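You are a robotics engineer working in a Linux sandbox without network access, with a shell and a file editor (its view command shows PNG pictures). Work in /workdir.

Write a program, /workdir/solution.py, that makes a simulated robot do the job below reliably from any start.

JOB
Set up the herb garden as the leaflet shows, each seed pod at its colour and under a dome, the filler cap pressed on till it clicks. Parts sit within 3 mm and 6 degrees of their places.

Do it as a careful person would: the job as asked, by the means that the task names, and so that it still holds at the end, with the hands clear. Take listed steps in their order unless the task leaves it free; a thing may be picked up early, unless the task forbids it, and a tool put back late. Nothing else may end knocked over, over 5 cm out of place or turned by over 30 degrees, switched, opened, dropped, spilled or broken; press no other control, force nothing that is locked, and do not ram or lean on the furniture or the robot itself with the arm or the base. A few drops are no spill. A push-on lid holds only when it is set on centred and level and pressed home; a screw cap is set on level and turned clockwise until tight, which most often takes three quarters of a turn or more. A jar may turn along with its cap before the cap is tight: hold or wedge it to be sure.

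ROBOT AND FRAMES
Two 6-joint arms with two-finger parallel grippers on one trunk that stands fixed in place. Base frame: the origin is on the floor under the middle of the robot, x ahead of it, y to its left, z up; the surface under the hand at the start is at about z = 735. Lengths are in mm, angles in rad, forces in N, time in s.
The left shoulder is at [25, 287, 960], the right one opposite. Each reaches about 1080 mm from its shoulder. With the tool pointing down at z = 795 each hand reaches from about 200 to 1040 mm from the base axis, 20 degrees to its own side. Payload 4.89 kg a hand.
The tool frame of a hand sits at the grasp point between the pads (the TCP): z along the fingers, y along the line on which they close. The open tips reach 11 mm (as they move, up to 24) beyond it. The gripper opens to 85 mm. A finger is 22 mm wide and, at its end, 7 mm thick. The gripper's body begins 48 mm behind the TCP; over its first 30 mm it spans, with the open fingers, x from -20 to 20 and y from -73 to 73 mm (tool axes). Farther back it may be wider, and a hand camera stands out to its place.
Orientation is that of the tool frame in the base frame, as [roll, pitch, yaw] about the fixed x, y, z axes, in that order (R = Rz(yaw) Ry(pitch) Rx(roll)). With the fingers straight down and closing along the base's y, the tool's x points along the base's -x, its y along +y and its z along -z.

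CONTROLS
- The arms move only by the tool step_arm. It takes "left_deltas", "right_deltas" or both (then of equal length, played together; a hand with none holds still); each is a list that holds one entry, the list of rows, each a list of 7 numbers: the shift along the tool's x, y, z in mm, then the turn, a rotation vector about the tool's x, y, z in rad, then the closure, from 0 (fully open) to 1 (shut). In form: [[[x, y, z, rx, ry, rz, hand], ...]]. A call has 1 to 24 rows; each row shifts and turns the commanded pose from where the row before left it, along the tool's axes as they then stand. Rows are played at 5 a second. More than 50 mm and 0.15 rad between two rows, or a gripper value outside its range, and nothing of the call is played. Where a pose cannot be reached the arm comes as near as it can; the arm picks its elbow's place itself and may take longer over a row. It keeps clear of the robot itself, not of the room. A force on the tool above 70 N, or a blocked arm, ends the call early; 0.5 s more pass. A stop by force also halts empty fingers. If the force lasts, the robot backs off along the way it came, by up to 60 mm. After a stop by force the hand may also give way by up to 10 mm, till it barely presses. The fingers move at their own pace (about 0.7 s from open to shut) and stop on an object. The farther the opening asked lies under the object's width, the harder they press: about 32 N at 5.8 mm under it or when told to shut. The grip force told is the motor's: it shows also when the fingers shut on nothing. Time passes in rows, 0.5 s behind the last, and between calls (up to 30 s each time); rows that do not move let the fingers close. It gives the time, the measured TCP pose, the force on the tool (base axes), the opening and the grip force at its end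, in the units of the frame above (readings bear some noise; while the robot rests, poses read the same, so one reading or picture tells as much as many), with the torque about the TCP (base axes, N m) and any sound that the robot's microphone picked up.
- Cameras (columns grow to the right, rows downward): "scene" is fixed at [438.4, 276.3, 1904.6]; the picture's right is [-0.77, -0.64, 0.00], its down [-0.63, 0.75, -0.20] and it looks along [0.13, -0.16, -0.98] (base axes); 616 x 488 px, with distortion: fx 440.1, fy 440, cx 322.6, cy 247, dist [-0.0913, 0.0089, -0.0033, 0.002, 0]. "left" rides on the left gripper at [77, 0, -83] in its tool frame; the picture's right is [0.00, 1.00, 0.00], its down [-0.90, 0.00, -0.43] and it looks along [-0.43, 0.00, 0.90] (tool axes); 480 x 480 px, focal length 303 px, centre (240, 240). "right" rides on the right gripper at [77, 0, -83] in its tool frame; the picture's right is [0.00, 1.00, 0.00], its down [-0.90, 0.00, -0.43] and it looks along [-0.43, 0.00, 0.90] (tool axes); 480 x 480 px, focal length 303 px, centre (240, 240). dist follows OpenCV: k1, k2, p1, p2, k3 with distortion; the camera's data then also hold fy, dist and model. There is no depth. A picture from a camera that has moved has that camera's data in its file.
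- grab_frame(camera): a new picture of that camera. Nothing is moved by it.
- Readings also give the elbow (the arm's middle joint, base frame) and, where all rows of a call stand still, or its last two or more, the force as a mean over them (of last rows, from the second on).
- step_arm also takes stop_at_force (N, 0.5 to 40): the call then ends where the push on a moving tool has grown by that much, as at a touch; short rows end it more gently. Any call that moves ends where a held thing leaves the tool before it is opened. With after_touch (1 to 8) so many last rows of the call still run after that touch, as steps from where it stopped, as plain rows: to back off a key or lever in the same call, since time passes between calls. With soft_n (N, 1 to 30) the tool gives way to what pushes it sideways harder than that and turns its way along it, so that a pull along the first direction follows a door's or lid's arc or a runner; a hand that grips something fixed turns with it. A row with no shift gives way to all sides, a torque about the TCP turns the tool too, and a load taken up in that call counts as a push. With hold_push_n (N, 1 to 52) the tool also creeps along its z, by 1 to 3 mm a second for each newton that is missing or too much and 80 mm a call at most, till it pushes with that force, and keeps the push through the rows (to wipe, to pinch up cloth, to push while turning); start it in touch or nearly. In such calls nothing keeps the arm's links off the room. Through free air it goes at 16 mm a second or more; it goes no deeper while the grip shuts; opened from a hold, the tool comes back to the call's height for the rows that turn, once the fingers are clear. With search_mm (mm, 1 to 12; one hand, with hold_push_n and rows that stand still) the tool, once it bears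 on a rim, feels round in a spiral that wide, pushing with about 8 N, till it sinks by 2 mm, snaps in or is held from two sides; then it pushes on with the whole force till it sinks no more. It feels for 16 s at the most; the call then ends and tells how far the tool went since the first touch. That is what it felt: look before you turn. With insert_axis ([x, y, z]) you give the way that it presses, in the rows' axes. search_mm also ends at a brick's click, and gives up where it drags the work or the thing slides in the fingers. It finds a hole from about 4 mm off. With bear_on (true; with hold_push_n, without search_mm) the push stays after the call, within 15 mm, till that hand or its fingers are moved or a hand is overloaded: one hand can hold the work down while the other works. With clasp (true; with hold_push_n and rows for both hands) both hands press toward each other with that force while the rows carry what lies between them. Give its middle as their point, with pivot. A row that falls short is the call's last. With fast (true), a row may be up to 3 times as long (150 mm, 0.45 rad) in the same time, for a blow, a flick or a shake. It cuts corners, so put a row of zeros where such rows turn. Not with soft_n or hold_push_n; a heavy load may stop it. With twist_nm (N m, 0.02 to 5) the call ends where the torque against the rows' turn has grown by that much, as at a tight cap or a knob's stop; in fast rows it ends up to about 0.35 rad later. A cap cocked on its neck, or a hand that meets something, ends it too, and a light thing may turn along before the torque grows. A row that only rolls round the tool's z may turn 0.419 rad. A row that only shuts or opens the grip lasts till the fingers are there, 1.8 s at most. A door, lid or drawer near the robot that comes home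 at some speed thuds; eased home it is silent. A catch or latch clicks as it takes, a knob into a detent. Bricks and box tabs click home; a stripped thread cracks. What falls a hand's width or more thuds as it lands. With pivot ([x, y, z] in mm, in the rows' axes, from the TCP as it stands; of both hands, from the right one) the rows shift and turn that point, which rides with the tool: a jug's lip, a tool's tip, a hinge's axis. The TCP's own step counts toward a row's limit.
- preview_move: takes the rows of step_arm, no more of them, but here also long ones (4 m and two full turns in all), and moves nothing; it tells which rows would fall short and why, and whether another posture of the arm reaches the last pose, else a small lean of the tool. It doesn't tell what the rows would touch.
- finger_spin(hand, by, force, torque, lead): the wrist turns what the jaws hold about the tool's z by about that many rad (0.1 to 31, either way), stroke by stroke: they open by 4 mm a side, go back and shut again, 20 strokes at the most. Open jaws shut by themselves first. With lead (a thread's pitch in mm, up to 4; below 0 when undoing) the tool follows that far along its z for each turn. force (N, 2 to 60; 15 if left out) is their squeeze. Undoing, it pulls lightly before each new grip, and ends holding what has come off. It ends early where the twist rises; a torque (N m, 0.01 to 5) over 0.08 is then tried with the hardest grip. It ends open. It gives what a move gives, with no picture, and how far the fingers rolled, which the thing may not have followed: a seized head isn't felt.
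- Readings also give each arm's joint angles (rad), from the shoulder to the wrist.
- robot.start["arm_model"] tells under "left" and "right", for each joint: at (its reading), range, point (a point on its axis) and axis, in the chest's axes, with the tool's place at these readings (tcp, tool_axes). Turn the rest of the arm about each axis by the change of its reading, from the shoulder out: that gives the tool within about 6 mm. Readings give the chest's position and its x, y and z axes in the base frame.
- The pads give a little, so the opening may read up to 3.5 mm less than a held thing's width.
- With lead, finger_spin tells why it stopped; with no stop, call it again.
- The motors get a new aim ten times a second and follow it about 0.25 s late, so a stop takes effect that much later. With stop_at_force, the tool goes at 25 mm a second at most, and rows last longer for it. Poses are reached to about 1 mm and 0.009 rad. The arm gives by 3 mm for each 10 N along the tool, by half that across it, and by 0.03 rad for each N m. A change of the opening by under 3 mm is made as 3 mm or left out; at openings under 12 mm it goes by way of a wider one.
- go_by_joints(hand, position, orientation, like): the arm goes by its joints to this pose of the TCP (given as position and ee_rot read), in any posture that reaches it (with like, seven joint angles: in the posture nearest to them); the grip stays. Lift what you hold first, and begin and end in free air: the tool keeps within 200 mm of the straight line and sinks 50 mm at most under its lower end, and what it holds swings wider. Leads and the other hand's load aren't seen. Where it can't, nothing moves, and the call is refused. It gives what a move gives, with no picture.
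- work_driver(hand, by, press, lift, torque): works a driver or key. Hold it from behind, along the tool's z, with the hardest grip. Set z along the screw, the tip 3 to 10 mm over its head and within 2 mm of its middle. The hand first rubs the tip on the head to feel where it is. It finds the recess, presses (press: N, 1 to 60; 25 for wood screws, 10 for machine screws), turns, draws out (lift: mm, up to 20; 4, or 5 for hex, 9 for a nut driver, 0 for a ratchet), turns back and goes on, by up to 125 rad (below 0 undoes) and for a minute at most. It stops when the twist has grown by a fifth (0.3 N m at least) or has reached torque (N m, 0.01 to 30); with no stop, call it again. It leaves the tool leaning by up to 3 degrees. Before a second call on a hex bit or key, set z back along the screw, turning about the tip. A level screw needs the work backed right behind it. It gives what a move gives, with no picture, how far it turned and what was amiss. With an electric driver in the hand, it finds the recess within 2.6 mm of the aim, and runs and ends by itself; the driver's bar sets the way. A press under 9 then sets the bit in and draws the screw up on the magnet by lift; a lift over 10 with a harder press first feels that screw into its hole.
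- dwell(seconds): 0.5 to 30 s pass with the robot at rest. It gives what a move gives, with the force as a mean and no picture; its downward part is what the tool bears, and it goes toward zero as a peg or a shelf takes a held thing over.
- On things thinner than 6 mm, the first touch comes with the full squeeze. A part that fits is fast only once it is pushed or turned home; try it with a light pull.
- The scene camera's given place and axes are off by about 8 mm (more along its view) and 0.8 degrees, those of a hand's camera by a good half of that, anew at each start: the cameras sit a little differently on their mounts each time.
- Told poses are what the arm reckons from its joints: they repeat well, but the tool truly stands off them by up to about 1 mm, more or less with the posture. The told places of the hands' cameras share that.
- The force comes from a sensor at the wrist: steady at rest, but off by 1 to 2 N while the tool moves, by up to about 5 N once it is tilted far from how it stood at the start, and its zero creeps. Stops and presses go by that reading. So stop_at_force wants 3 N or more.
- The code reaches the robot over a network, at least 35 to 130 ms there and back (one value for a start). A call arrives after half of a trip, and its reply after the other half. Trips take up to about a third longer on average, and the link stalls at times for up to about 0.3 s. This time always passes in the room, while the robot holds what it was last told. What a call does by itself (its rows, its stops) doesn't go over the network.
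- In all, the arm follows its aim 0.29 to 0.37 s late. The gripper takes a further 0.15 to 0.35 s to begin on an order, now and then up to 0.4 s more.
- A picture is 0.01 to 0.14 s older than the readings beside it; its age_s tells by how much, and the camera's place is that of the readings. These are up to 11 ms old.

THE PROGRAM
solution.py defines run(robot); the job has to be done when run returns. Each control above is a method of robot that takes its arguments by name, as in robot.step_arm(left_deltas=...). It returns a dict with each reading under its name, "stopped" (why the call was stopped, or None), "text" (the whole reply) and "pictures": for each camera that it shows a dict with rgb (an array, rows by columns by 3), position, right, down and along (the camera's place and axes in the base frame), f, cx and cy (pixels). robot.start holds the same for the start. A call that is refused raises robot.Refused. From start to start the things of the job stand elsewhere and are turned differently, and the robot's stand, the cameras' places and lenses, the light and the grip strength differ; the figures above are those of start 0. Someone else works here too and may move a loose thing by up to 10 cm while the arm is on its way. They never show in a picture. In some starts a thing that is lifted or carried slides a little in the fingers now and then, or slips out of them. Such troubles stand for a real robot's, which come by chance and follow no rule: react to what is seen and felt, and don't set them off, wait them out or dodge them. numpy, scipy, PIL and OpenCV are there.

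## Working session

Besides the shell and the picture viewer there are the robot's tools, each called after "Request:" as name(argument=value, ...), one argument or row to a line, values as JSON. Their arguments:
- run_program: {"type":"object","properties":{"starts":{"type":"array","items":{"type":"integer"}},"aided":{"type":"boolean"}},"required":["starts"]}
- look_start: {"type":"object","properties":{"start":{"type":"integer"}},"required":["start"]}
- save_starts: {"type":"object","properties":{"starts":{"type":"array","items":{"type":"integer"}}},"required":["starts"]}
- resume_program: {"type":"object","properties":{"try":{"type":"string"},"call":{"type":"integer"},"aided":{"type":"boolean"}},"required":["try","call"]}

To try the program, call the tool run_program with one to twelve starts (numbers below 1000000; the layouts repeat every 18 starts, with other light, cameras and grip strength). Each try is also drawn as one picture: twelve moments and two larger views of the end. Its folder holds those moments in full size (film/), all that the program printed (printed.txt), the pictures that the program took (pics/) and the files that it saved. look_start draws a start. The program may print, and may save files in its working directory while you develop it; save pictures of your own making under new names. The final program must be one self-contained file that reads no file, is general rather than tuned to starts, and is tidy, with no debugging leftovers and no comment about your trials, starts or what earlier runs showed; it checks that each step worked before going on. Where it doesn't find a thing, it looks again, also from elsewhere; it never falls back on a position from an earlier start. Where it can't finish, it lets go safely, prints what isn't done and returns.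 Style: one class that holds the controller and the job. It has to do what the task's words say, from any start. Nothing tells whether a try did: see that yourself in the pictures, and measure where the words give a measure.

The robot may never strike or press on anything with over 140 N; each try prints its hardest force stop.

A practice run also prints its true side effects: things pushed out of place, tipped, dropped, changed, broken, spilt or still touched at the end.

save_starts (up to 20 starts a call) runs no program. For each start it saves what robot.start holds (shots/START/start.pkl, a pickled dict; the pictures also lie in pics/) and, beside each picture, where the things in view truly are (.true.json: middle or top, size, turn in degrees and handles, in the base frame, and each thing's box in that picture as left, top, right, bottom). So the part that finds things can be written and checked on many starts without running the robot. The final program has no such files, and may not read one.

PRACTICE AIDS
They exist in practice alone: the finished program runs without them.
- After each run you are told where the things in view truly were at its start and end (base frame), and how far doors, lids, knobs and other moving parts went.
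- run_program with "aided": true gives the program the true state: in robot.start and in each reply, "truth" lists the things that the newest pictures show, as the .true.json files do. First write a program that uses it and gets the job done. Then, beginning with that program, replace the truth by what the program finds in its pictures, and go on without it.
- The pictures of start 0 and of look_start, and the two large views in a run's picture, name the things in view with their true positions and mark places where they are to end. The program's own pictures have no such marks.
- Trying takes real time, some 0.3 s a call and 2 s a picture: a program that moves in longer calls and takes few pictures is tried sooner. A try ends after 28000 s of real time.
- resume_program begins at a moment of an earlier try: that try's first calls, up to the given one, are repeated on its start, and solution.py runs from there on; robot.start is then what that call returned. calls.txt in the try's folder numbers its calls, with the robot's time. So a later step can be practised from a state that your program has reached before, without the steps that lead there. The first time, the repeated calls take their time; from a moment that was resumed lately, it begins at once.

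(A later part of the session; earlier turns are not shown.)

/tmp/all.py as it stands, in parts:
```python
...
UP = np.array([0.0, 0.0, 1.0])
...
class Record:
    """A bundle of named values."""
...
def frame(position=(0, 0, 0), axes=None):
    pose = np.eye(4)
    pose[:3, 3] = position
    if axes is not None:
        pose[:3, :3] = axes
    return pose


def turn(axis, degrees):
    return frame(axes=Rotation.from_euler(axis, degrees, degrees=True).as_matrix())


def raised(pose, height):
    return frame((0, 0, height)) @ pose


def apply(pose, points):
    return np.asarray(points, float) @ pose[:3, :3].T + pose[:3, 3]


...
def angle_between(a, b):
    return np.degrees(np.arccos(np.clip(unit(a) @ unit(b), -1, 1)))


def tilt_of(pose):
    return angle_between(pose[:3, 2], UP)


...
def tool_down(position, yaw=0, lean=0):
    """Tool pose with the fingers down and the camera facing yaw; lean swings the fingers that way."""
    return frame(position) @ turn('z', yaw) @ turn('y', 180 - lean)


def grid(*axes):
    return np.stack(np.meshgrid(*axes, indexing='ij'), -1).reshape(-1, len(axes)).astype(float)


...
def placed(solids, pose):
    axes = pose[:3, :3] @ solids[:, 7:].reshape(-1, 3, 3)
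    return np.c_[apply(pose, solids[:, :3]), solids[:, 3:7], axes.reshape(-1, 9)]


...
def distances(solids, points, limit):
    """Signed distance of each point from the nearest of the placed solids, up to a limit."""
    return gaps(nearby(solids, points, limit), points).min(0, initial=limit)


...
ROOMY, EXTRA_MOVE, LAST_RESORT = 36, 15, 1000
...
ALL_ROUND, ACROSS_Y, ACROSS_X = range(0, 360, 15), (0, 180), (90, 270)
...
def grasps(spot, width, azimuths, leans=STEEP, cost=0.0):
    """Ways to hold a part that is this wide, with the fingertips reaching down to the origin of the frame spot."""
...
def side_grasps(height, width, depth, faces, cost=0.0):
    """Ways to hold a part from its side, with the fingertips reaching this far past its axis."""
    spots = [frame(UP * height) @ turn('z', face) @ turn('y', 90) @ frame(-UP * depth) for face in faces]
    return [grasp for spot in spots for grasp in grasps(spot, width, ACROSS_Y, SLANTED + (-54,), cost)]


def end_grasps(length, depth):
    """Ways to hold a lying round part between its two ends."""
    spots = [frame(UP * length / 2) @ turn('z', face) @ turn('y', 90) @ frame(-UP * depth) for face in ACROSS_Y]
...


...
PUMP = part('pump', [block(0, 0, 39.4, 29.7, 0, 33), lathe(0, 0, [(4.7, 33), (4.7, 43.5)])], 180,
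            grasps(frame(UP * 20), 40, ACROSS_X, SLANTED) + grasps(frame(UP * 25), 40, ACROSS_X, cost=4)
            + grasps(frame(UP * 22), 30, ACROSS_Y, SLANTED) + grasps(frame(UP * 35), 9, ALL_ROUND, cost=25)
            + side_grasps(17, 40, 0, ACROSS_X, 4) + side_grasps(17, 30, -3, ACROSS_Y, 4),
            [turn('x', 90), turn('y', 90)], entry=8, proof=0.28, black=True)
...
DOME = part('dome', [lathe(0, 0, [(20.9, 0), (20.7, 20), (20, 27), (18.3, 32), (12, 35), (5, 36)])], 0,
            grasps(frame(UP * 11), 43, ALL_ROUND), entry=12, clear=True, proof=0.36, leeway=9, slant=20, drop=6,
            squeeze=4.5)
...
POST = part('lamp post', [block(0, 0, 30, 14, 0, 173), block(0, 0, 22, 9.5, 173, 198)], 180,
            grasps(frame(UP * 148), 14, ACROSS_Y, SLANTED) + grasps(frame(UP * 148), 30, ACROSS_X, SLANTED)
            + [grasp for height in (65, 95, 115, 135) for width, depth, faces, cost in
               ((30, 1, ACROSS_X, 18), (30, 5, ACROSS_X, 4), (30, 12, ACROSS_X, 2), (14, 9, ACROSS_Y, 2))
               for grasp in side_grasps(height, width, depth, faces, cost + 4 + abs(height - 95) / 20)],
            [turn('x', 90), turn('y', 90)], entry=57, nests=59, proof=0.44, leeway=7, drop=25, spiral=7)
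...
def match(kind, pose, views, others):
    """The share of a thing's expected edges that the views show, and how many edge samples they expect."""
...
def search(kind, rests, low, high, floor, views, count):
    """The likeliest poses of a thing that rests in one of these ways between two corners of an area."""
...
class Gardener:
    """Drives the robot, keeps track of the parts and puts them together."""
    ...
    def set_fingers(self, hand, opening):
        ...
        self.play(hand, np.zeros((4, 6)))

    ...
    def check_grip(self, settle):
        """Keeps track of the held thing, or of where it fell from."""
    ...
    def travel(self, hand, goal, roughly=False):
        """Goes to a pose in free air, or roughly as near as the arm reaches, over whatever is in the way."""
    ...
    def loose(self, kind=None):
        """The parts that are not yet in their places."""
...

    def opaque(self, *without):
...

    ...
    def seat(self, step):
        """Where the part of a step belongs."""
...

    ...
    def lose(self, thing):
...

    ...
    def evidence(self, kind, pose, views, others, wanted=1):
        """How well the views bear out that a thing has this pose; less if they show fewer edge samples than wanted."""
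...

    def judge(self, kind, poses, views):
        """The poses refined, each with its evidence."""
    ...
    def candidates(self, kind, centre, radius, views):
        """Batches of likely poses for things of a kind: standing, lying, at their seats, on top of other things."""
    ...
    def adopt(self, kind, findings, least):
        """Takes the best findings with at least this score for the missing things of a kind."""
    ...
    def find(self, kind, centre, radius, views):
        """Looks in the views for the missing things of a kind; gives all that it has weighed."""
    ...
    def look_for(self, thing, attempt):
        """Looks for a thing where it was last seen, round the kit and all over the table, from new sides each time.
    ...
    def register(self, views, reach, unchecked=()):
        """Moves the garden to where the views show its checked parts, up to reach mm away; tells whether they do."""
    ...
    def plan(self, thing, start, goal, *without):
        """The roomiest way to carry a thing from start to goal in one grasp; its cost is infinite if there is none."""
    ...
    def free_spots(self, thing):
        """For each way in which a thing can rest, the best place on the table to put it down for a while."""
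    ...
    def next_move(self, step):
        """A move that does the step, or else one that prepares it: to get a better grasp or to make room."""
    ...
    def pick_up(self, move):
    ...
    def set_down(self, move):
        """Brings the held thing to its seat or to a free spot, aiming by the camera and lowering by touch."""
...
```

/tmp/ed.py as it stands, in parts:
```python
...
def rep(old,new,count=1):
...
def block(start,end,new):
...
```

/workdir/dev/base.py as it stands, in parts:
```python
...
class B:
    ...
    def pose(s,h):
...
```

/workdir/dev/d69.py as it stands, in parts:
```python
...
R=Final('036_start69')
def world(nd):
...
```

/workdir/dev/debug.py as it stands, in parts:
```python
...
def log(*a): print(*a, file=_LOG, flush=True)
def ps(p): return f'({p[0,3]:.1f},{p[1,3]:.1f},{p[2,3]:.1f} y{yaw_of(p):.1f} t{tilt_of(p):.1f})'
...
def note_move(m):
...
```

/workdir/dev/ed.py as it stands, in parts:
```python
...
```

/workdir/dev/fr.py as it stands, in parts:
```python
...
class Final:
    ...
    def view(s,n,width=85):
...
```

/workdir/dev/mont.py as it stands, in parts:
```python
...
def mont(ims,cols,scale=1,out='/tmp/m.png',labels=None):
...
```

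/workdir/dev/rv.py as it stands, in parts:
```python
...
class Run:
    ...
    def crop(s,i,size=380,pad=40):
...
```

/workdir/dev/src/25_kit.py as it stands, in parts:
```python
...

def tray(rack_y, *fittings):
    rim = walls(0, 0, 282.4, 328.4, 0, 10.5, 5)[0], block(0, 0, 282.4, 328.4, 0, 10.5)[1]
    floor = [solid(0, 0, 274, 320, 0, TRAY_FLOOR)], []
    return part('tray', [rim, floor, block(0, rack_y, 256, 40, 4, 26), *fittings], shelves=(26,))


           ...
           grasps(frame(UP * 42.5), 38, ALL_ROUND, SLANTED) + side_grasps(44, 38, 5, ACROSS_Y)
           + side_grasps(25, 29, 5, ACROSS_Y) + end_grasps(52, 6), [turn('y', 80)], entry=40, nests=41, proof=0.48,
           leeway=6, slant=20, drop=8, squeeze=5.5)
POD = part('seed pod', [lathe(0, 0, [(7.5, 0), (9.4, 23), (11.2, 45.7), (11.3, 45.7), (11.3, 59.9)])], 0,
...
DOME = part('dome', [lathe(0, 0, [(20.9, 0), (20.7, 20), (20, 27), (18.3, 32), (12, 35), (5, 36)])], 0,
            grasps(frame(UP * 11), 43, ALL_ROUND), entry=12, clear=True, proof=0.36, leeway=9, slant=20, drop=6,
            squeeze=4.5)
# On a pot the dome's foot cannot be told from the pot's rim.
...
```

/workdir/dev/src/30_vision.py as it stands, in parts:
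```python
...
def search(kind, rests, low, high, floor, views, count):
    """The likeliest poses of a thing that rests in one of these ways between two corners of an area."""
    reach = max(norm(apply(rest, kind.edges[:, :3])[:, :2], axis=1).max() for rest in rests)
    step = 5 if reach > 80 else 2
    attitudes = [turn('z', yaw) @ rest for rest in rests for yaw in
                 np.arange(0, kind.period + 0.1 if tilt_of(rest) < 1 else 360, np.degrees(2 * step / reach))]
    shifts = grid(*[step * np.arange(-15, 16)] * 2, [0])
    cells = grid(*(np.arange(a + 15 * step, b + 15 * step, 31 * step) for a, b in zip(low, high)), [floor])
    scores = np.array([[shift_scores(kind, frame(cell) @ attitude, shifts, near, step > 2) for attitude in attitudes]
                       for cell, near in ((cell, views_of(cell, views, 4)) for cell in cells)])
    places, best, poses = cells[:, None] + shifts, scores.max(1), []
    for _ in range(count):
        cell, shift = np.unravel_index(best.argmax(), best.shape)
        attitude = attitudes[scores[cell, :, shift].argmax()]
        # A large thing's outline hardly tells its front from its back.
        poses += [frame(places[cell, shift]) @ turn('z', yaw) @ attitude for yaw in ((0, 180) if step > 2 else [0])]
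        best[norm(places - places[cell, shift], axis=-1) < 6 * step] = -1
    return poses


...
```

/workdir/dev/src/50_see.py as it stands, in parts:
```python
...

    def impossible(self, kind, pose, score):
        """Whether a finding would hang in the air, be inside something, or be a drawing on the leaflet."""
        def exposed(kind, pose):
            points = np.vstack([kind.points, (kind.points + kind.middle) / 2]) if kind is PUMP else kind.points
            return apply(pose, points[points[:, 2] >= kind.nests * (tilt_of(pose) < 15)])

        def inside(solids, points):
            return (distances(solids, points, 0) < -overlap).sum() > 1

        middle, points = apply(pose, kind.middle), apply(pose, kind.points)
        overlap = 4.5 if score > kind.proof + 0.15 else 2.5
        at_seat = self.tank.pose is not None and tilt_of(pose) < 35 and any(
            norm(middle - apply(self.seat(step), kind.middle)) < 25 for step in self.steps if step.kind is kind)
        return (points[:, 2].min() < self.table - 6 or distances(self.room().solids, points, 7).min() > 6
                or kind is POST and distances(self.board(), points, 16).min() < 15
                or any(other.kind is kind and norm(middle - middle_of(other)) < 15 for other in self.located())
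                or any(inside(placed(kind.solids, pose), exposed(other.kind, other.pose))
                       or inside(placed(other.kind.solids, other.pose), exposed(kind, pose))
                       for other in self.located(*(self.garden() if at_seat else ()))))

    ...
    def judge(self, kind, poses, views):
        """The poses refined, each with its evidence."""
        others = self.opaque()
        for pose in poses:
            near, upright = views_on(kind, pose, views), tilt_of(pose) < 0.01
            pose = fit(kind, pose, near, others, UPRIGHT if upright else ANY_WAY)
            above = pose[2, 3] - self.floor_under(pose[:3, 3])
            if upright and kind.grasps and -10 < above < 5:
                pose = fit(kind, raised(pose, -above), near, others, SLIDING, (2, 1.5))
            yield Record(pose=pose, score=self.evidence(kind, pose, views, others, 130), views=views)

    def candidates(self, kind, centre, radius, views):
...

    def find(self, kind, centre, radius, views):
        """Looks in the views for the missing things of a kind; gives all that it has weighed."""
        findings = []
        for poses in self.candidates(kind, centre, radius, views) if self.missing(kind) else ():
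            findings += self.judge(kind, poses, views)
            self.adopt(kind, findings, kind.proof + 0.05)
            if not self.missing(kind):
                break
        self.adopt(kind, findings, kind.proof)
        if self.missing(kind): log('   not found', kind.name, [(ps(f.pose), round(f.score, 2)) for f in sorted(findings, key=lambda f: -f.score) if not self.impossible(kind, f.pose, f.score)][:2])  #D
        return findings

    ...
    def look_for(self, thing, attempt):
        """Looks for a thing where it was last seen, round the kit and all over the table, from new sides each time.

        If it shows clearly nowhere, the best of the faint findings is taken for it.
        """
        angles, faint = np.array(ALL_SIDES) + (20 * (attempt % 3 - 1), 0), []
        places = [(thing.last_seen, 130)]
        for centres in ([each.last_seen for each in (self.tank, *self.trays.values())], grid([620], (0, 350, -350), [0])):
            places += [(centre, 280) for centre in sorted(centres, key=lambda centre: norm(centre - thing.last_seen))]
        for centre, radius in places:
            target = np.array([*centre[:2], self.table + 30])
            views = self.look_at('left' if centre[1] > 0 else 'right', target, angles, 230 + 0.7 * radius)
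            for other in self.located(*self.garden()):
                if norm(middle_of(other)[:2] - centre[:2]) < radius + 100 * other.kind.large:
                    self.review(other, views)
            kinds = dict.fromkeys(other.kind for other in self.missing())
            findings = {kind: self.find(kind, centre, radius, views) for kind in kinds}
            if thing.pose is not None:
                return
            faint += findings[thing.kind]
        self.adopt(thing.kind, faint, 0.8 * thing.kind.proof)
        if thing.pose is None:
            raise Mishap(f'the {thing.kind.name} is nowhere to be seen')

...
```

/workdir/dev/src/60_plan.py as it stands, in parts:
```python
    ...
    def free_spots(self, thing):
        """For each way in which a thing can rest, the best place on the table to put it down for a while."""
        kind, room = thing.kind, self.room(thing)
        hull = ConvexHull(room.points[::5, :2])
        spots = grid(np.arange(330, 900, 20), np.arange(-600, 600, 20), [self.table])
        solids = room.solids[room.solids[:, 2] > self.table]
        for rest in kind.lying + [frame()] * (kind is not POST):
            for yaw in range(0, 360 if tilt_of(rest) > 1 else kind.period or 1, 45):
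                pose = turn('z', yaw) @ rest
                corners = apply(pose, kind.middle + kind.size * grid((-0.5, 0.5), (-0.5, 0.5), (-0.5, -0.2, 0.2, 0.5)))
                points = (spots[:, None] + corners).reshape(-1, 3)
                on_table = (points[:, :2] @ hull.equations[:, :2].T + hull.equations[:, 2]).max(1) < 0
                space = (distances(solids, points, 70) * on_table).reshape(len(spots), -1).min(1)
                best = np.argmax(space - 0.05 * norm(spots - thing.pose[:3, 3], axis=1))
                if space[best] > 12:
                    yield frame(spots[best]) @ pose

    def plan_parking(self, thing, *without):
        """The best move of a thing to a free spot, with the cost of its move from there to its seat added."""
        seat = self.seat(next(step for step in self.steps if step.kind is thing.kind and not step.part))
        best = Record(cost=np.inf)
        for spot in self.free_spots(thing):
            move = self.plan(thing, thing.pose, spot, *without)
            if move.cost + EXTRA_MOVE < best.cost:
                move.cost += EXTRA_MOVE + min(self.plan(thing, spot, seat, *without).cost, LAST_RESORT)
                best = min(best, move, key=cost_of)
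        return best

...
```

View /tmp/m.png

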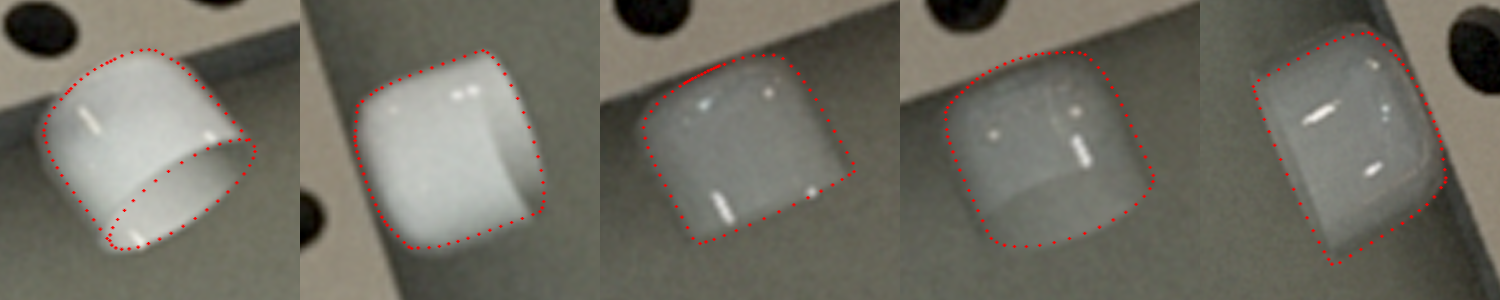

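```bash
cd /workdir/dev; cat > e.py <<'E'
from ed import *
rep("""            grasps(frame(UP * 11), 43, ALL_ROUND), entry=12, clear=True, proof=0.36, leeway=9, slant=20, drop=6,
            squeeze=4.5)""","""            grasps(frame(UP * 11), 43, ALL_ROUND) + side_grasps(17, 43, 7, ACROSS_Y) + end_grasps(36, -2),
            [turn('y', 90), turn('y', 180)], entry=12, clear=True, proof=0.36, leeway=9, slant=20, drop=6, squeeze=4.5)""")
rep("""end_grasps(52, 6), [turn('y', 80)], entry=40, nests=41, proof=0.48,
           leeway=6,""","""end_grasps(52, 6), [turn('y', 80), turn('y', 180)], entry=40, nests=41,
           proof=0.48, leeway=6,""")
rep("""    attitudes = [turn('z', yaw) @ rest for rest in rests for yaw in
                 np.arange(0, kind.period + 0.1 if tilt_of(rest) < 1 else 360, np.degrees(2 * step / reach))]
""","""    attitudes = headings(kind, rests, np.degrees(2 * step / reach))
""")
rep("""def tray(rack_y""",'''def headings(kind, rests, step):
    """These ways to rest, each turned on the table in steps of so many degrees till it is the same again."""
    return [turn('z', yaw) @ rest for rest in rests
            for yaw in np.arange(0, 360 if 1 < tilt_of(rest) < 179 else kind.period or 1, step)]


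def tray(rack_y''')
block("        for rest in kind.lying + [frame()] * (kind is not POST):","    def plan_parking","""        for pose in headings(kind, kind.lying + [frame()] * (kind is not POST), 45):
            corners = apply(pose, kind.middle + kind.size * grid((-0.5, 0.5), (-0.5, 0.5), (-0.5, -0.2, 0.2, 0.5)))
            points = (spots[:, None] + corners).reshape(-1, 3)
            on_table = (points[:, :2] @ hull.equations[:, :2].T + hull.equations[:, 2]).max(1) < 0
            space = (distances(solids, points, 70) * on_table).reshape(len(spots), -1).min(1)
            best = np.argmax(space - 0.05 * norm(spots - thing.pose[:3, 3], axis=1))
            if space[best] > 12:
                yield frame(spots[best]) @ pose

""")
rep("min(self.plan(thing, spot, seat, *without).cost, LAST_RESORT)","min(self.plan(thing, spot, seat, *without).cost, LAST_RESORT + tilt_of(spot))")
rep("""        at_seat = self.tank.pose is not None and tilt_of(pose) < 35 and any(
            norm(middle - apply(self.seat(step), kind.middle)) < 25 for step in self.steps if step.kind is kind)
""","")
rep("if at_seat else ()","if self.at_seat(kind, pose) else ()")
rep("""    def impossible(self""","""    def at_seat(self, kind, pose):
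        return self.tank.pose is not None and tilt_of(pose) < 35 and any(
            norm(apply(pose, kind.middle) - apply(self.seat(step), kind.middle)) < 25
            for step in self.steps if step.kind is kind)

    def impossible(self""")
rep("""            yield Record(pose=pose, score=self.evidence(kind, pose, views, others, 130), views=views)
""","""            looks = kind.seated if kind.clear and self.at_seat(kind, pose) else kind
            yield Record(pose=pose, score=self.evidence(looks, pose, views, others, 130), views=views)
""")
rep('''    def find(self, kind, centre, radius, views):
        """Looks in the views for the missing things of a kind; gives all that it has weighed."""''','''    def find(self, kind, centre, radius, views, weigh_all=False):
        """Looks in the views for the missing things of a kind; gives all the findings that it has weighed."""''')
rep("self.adopt(kind, findings, kind.proof + 0.05)","self.adopt(kind, findings, np.inf if weigh_all else kind.proof + 0.05)")
rep("self.find(kind, centre, radius, views) for kind in kinds","self.find(kind, centre, radius, views, weigh_all=kind.clear) for kind in kinds")
E
python e.py; cat > a.py <<'E'
from d69 import *
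for first,nd,c in ((118,10,(375,-205)),(133,60,(420,-165)),(146,-10,(420,-165)),(141,-100,(410,-65)),(161,60,(420,-165))):
    G=world(nd); V=[R.view(n) for n in range(first,first+5)]; G.register(V,18); t=time.time(); F=[]
    for poses in G.candidates(DOME,np.array(c),130,V): F+=G.judge(DOME,poses,V)
    F=[f for f in sorted(F,key=lambda f:-f.score) if f.score>.27 and not G.impossible(DOME,f.pose,f.score)]
    print(first,round(time.time()-t),' '.join(f"{apply(f.pose,DOME.middle).round().astype(int).tolist()}t{tilt_of(f.pose):.0f}:{f.score:.2f}".replace(' ','') for f in F[:9]))
G.adopt(DOME,F,.36); t=time.time(); m=G.next_move([s for s in G.steps if not s.part][0])
print(time.time()-t,m.cost,m.step is not None,ps(m.goal),m.hand,m.grasp.width,[angle_between((p @ m.grasp.pose)[:3, 2], -UP) for p in (m.thing.pose, m.goal)])
E
python a.py
```

```text
118 9 [375,-318,761]t89:0.61 [374,-316,771]t90:0.40 [373,-317,775]t0:0.34 [376,-316,758]t0:0.34 [369,-319,758]t0:0.31 [421,-165,831]t19:0.31 [419,-173,826]t0:0.31 [416,-258,779]t0:0.27
133 8 [425,-160,830]t0:0.36 [417,-258,779]t0:0.30 [423,-159,830]t12:0.28 [416,-273,779]t0:0.28 [309,-239,759]t92:0.27
146 9 [419,-115,830]t7:0.67 [420,-114,829]t0:0.63 [412,-67,828]t2:0.63 [412,-67,828]t0:0.62 [416,-255,755]t86:0.53 [417,-274,778]t0:0.34 [417,-254,778]t0:0.34 [424,-164,828]t0:0.32 [423,-158,827]t16:0.31
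141 10 [396,27,828]t10:0.65 [420,-114,829]t0:0.64 [404,-21,829]t2:0.64 [420,-113,829]t0:0.64 [404,-20,830]t0:0.63 [411,-66,830]t2:0.62 [412,-67,831]t0:0.61 [397,28,829]t0:0.60 [424,-160,827]t14:0.35
161 8 [416,-256,756]t90:0.53 [423,-160,826]t0:0.34 [542,-306,762]t85:0.32 [426,-158,829]t11:0.31 [313,-240,757]t90:0.30 [416,-258,780]t0:0.28 [416,-271,779]t0:0.27
3.316906690597534 40.65918109684991 False (697.3,-347.3,755.9 y-45.0 t90.0) right 43 [np.float64(0.4913521098623582), np.float64(0.00011459665254114654)]
```

```bash
cd /workdir/dev; cat > a.py <<'E'
from d69 import *
G=world(60); V=[R.view(n) for n in range(161,166)]
F=sorted(G.judge(DOME,search(DOME,DOME.lying,np.array([385,-287]),np.array([445,-227]),737,V,4),V),key=lambda f:-f.score)
p=F[0].pose; T=G.trays['right']; print(ps(p),p[:3,2],F[0].score,ps(T.pose),G.impossible(DOME,p,F[0].score))
print(np.sort(distances(placed(T.kind.solids,T.pose),apply(p,DOME.points),0))[:5], [match(DOME,p,[v],G.opaque()) for v in V])
mont([crop(DOME,p,v,300,G.opaque()) for v in V],5)
E
python a.py
```

```text
(416.0,-273.6,755.9 y-20.3 t90.2) [ 0.  1. -0.] 0.5328855524468801 (445.3,-366.2,735.7 y-90.7 t0.0) False
[-3.97 -3.91 -3.63 -3.45 -3.22] [(np.float64(0.5174428527853427), 47), (np.float64(0.5224277085462785), 36), (np.float64(0.5036805910847012), 36), (np.float64(0.3484717716415062), 36), (np.float64(0.6500700239022013), 37)]
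```

View /tmp/m.png

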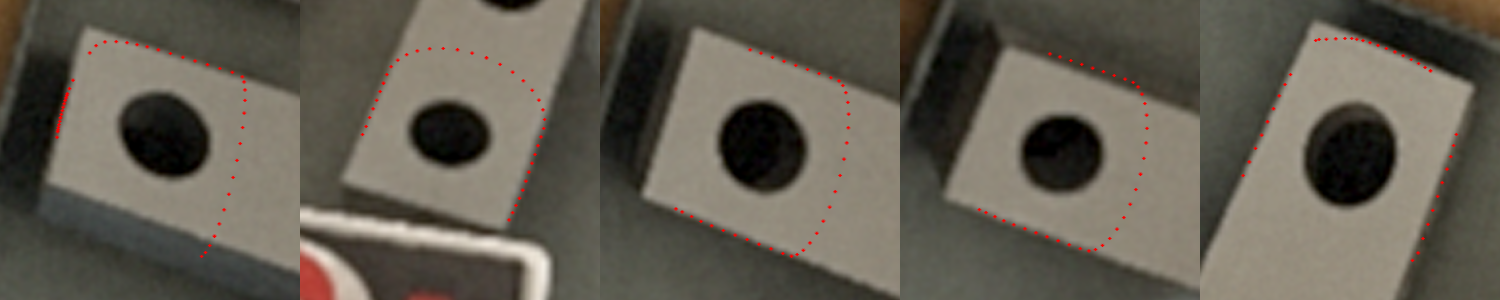

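```bash
cd /workdir/dev; cat > e.py <<'E'
from ed import *
rep("""            points = np.vstack([kind.points, (kind.points + kind.middle) / 2]) if kind is PUMP else kind.points
""","""            stout = kind is PUMP or kind is DOME
            points = np.vstack([kind.points, (kind.points + kind.middle) / 2]) if stout else kind.points
""")
rep("""            looks = kind.seated if kind.clear and self.at_seat(kind, pose) else kind
            yield Record(pose=pose, score=self.evidence(looks, pose, views, others, 130), views=views)
""","""            # A bare pot with its pod has much the look of a dome.
            looks, weight = (kind.seated, 0.75) if kind is DOME and self.at_seat(kind, pose) else (kind, 1)
            yield Record(pose=pose, score=weight * self.evidence(looks, pose, views, others, 130), views=views)
""")
E
python e.py; cat > tip.py <<'E'

# dev scenario: lay parts down / turn them over on purpose, then let the program recover
TIP_KIND = KIND_; TIP_PLAN = PLAN_
_work = Gardener.work
def work(self):
    kind = TIP_KIND
    for thing, tilts in zip(sorted(self.loose(kind), key=lambda t: abs(t.pose[1, 3])), TIP_PLAN):
        for tilt in tilts:
            for attempt in range(3):
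                try:
                    if thing.pose is None: self.look_for(thing, attempt)
                    if tilt < 0:
                        move = self.plan(thing, thing.pose, thing.pose); self.pick_up(move); h = move.hand
                        c = apply(self.trays[h].pose, (0, -105, 0))
                        self.travel(h, tool_down((c[0], c[1], self.table - tilt), 0, 20)); self.check_grip(False)
                        self.set_fingers(h, 85); self.held = None; self.lose(thing); self.move(h, raised(self.aim[h], 100)); log('   TIP dropped')
                    elif abs(tilt_of(thing.pose) - tilt) > 25:
                        move = min((self.plan(thing, thing.pose, s) for s in self.free_spots(thing) if abs(tilt_of(s) - tilt) < 15), key=cost_of)
                        note_move(move); self.pick_up(move); self.set_down(move); log('   TIP set', tilt)
                    self.look_for(thing, attempt); break
                except Mishap as m: log('   TIP MISHAP', m)
    log('   TIP done')
    return _work(self)
Gardener.work = work
E
sed 's/KIND_/DOME/; s/PLAN_/[(90,180),(90,),(-110,)]/' tip.py > tip1.py
for r in 034_start64 034_start53; do grep -m1 "== step 3 " ../runs/$r/log.txt; grep "== step 1[345] " ../runs/$r/log.txt; done
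```

```text
== step 3 net pot call 127 t=284 real=267 cpu=50
== step 13 dome call 290 t=622 real=612 cpu=67
== step 13 dome call 296 t=635 real=624 cpu=71
== step 13 dome call 298 t=642 real=629 cpu=71
== step 13 dome call 308 t=661 real=643 cpu=73
== step 14 dome call 326 t=693 real=679 cpu=74
== step 15 dome call 342 t=722 real=710 cpu=76
== step 3 net pot call 121 t=255 real=244 cpu=40
== step 13 dome call 288 t=593 real=586 cpu=58
== step 13 dome call 294 t=606 real=598 cpu=62
== step 14 dome call 308 t=635 real=629 cpu=63
== step 15 dome call 322 t=662 real=660 cpu=64
```

```bash
cd /workdir/dev; ls; wc -l src/*; diff -r src /tmp/src_v8 | head -300; cat tip1.py
```

```text
a.py
audit.py
b1.py
b2.py
b3.py
b4.py
b5.py
b6.py
b7.py
b8.py
ba.py
base.py
base2.py
build.py
cal004.pkl
ck.py
d69.py
debug.py
dims.py
dims2.py
dims3.py
e.py
ed.py
ev.sh
f1.py
f10.py
f11.py
f2.py
f3.py
f4.py
f5.py
f6.py
f7.py
f8.py
f9.py
fr.py
geo.py
h1.py
lf.py
lg.sh
mc.py
mont.py
o1.py
o2.py
off.py
q.py
refine.py
rv.py
s1.py
s2.py
s3.py
s4.py
src
sv.py
t1.py
t2.py
t3.py
t3b.py
t4.py
t5.py
t6.py
t7.py
t8.py
t9.py
tip.py
tip1.py
   38 src/00_head.py
  203 src/10_geometry.py
  150 src/20_robot.py
  124 src/25_kit.py
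  339 src/30_vision.py
   57 src/35_calib.py
  117 src/40_move.py
  302 src/50_see.py
  140 src/60_plan.py
  279 src/70_handle.py
 1749 total
diff -r src/25_kit.py /tmp/src_v8/25_kit.py
53,58d52
< def headings(kind, rests, step):
<     """These ways to rest, each turned on the table in steps of so many degrees till it is the same again."""
<     return [turn('z', yaw) @ rest for rest in rests
<             for yaw in np.arange(0, 360 if 1 < tilt_of(rest) < 179 else kind.period or 1, step)]
< 
< 
90,91c84,85
<            + side_grasps(25, 29, 5, ACROSS_Y) + end_grasps(52, 6), [turn('y', 80), turn('y', 180)], entry=40, nests=41,
<            proof=0.48, leeway=6, slant=20, drop=8, squeeze=5.5)
---
>            + side_grasps(25, 29, 5, ACROSS_Y) + end_grasps(52, 6), [turn('y', 80)], entry=40, nests=41, proof=0.48,
>            leeway=6, slant=20, drop=8, squeeze=5.5)
96,97c90,91
<             grasps(frame(UP * 11), 43, ALL_ROUND) + side_grasps(17, 43, 7, ACROSS_Y) + end_grasps(36, -2),
<             [turn('y', 90), turn('y', 180)], entry=12, clear=True, proof=0.36, leeway=9, slant=20, drop=6, squeeze=4.5)
---
>             grasps(frame(UP * 11), 43, ALL_ROUND), entry=12, clear=True, proof=0.36, leeway=9, slant=20, drop=6,
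>             squeeze=4.5)
diff -r src/30_vision.py /tmp/src_v8/30_vision.py
230c230,231
<     attitudes = headings(kind, rests, np.degrees(2 * step / reach))
---
>     attitudes = [turn('z', yaw) @ rest for rest in rests for yaw in
>                  np.arange(0, kind.period + 0.1 if tilt_of(rest) < 1 else 360, np.degrees(2 * step / reach))]
diff -r src/50_see.py /tmp/src_v8/50_see.py
40,44d39
<     def at_seat(self, kind, pose):
<         return self.tank.pose is not None and tilt_of(pose) < 35 and any(
<             norm(apply(pose, kind.middle) - apply(self.seat(step), kind.middle)) < 25
<             for step in self.steps if step.kind is kind)
< 
48,49c43
<             stout = kind is PUMP or kind is DOME
<             points = np.vstack([kind.points, (kind.points + kind.middle) / 2]) if stout else kind.points
---
>             points = np.vstack([kind.points, (kind.points + kind.middle) / 2]) if kind is PUMP else kind.points
56a51,52
>         at_seat = self.tank.pose is not None and tilt_of(pose) < 35 and any(
>             norm(middle - apply(self.seat(step), kind.middle)) < 25 for step in self.steps if step.kind is kind)
62c58
<                        for other in self.located(*(self.garden() if self.at_seat(kind, pose) else ()))))
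---
>                        for other in self.located(*(self.garden() if at_seat else ()))))
102,104c98
<             # A bare pot with its pod has much the look of a dome.
<             looks, weight = (kind.seated, 0.75) if kind is DOME and self.at_seat(kind, pose) else (kind, 1)
<             yield Record(pose=pose, score=weight * self.evidence(looks, pose, views, others, 130), views=views)
---
>             yield Record(pose=pose, score=self.evidence(kind, pose, views, others, 130), views=views)
139,140c133,134
<     def find(self, kind, centre, radius, views, weigh_all=False):
<         """Looks in the views for the missing things of a kind; gives all the findings that it has weighed."""
---
>     def find(self, kind, centre, radius, views):
>         """Looks in the views for the missing things of a kind; gives all that it has weighed."""
144c138
<             self.adopt(kind, findings, np.inf if weigh_all else kind.proof + 0.05)
---
>             self.adopt(kind, findings, kind.proof + 0.05)
179c173
<             findings = {kind: self.find(kind, centre, radius, views, weigh_all=kind.clear) for kind in kinds}
---
>             findings = {kind: self.find(kind, centre, radius, views) for kind in kinds}
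diff -r src/60_plan.py /tmp/src_v8/60_plan.py
84,91c84,93
<         for pose in headings(kind, kind.lying + [frame()] * (kind is not POST), 45):
<             corners = apply(pose, kind.middle + kind.size * grid((-0.5, 0.5), (-0.5, 0.5), (-0.5, -0.2, 0.2, 0.5)))
<             points = (spots[:, None] + corners).reshape(-1, 3)
<             on_table = (points[:, :2] @ hull.equations[:, :2].T + hull.equations[:, 2]).max(1) < 0
<             space = (distances(solids, points, 70) * on_table).reshape(len(spots), -1).min(1)
<             best = np.argmax(space - 0.05 * norm(spots - thing.pose[:3, 3], axis=1))
<             if space[best] > 12:
<                 yield frame(spots[best]) @ pose
---
>         for rest in kind.lying + [frame()] * (kind is not POST):
>             for yaw in range(0, 360 if tilt_of(rest) > 1 else kind.period or 1, 45):
>                 pose = turn('z', yaw) @ rest
>                 corners = apply(pose, kind.middle + kind.size * grid((-0.5, 0.5), (-0.5, 0.5), (-0.5, -0.2, 0.2, 0.5)))
>                 points = (spots[:, None] + corners).reshape(-1, 3)
>                 on_table = (points[:, :2] @ hull.equations[:, :2].T + hull.equations[:, 2]).max(1) < 0
>                 space = (distances(solids, points, 70) * on_table).reshape(len(spots), -1).min(1)
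>                 best = np.argmax(space - 0.05 * norm(spots - thing.pose[:3, 3], axis=1))
>                 if space[best] > 12:
>                     yield frame(spots[best]) @ pose
100c102
<                 move.cost += EXTRA_MOVE + min(self.plan(thing, spot, seat, *without).cost, LAST_RESORT + tilt_of(spot))
---
>                 move.cost += EXTRA_MOVE + min(self.plan(thing, spot, seat, *without).cost, LAST_RESORT)

# dev scenario: lay parts down / turn them over on purpose, then let the program recover
TIP_KIND = DOME; TIP_PLAN = [(90,180),(90,),(-110,)]
_work = Gardener.work
def work(self):
    kind = TIP_KIND
    for thing, tilts in zip(sorted(self.loose(kind), key=lambda t: abs(t.pose[1, 3])), TIP_PLAN):
        for tilt in tilts:
            for attempt in range(3):
                try:
                    if thing.pose is None: self.look_for(thing, attempt)
                    if tilt < 0:
                        move = self.plan(thing, thing.pose, thing.pose); self.pick_up(move); h = move.hand
                        c = apply(self.trays[h].pose, (0, -105, 0))
                        self.travel(h, tool_down((c[0], c[1], self.table - tilt), 0, 20)); self.check_grip(False)
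                        self.set_fingers(h, 85); self.held = None; self.lose(thing); self.move(h, raised(self.aim[h], 100)); log('   TIP dropped')
                    elif abs(tilt_of(thing.pose) - tilt) > 25:
                        move = min((self.plan(thing, thing.pose, s) for s in self.free_spots(thing) if abs(tilt_of(s) - tilt) < 15), key=cost_of)
                        note_move(move); self.pick_up(move); self.set_down(move); log('   TIP set', tilt)
                    self.look_for(thing, attempt); break
                except Mishap as m: log('   TIP MISHAP', m)
    log('   TIP done')
    return _work(self)
Gardener.work = work
```

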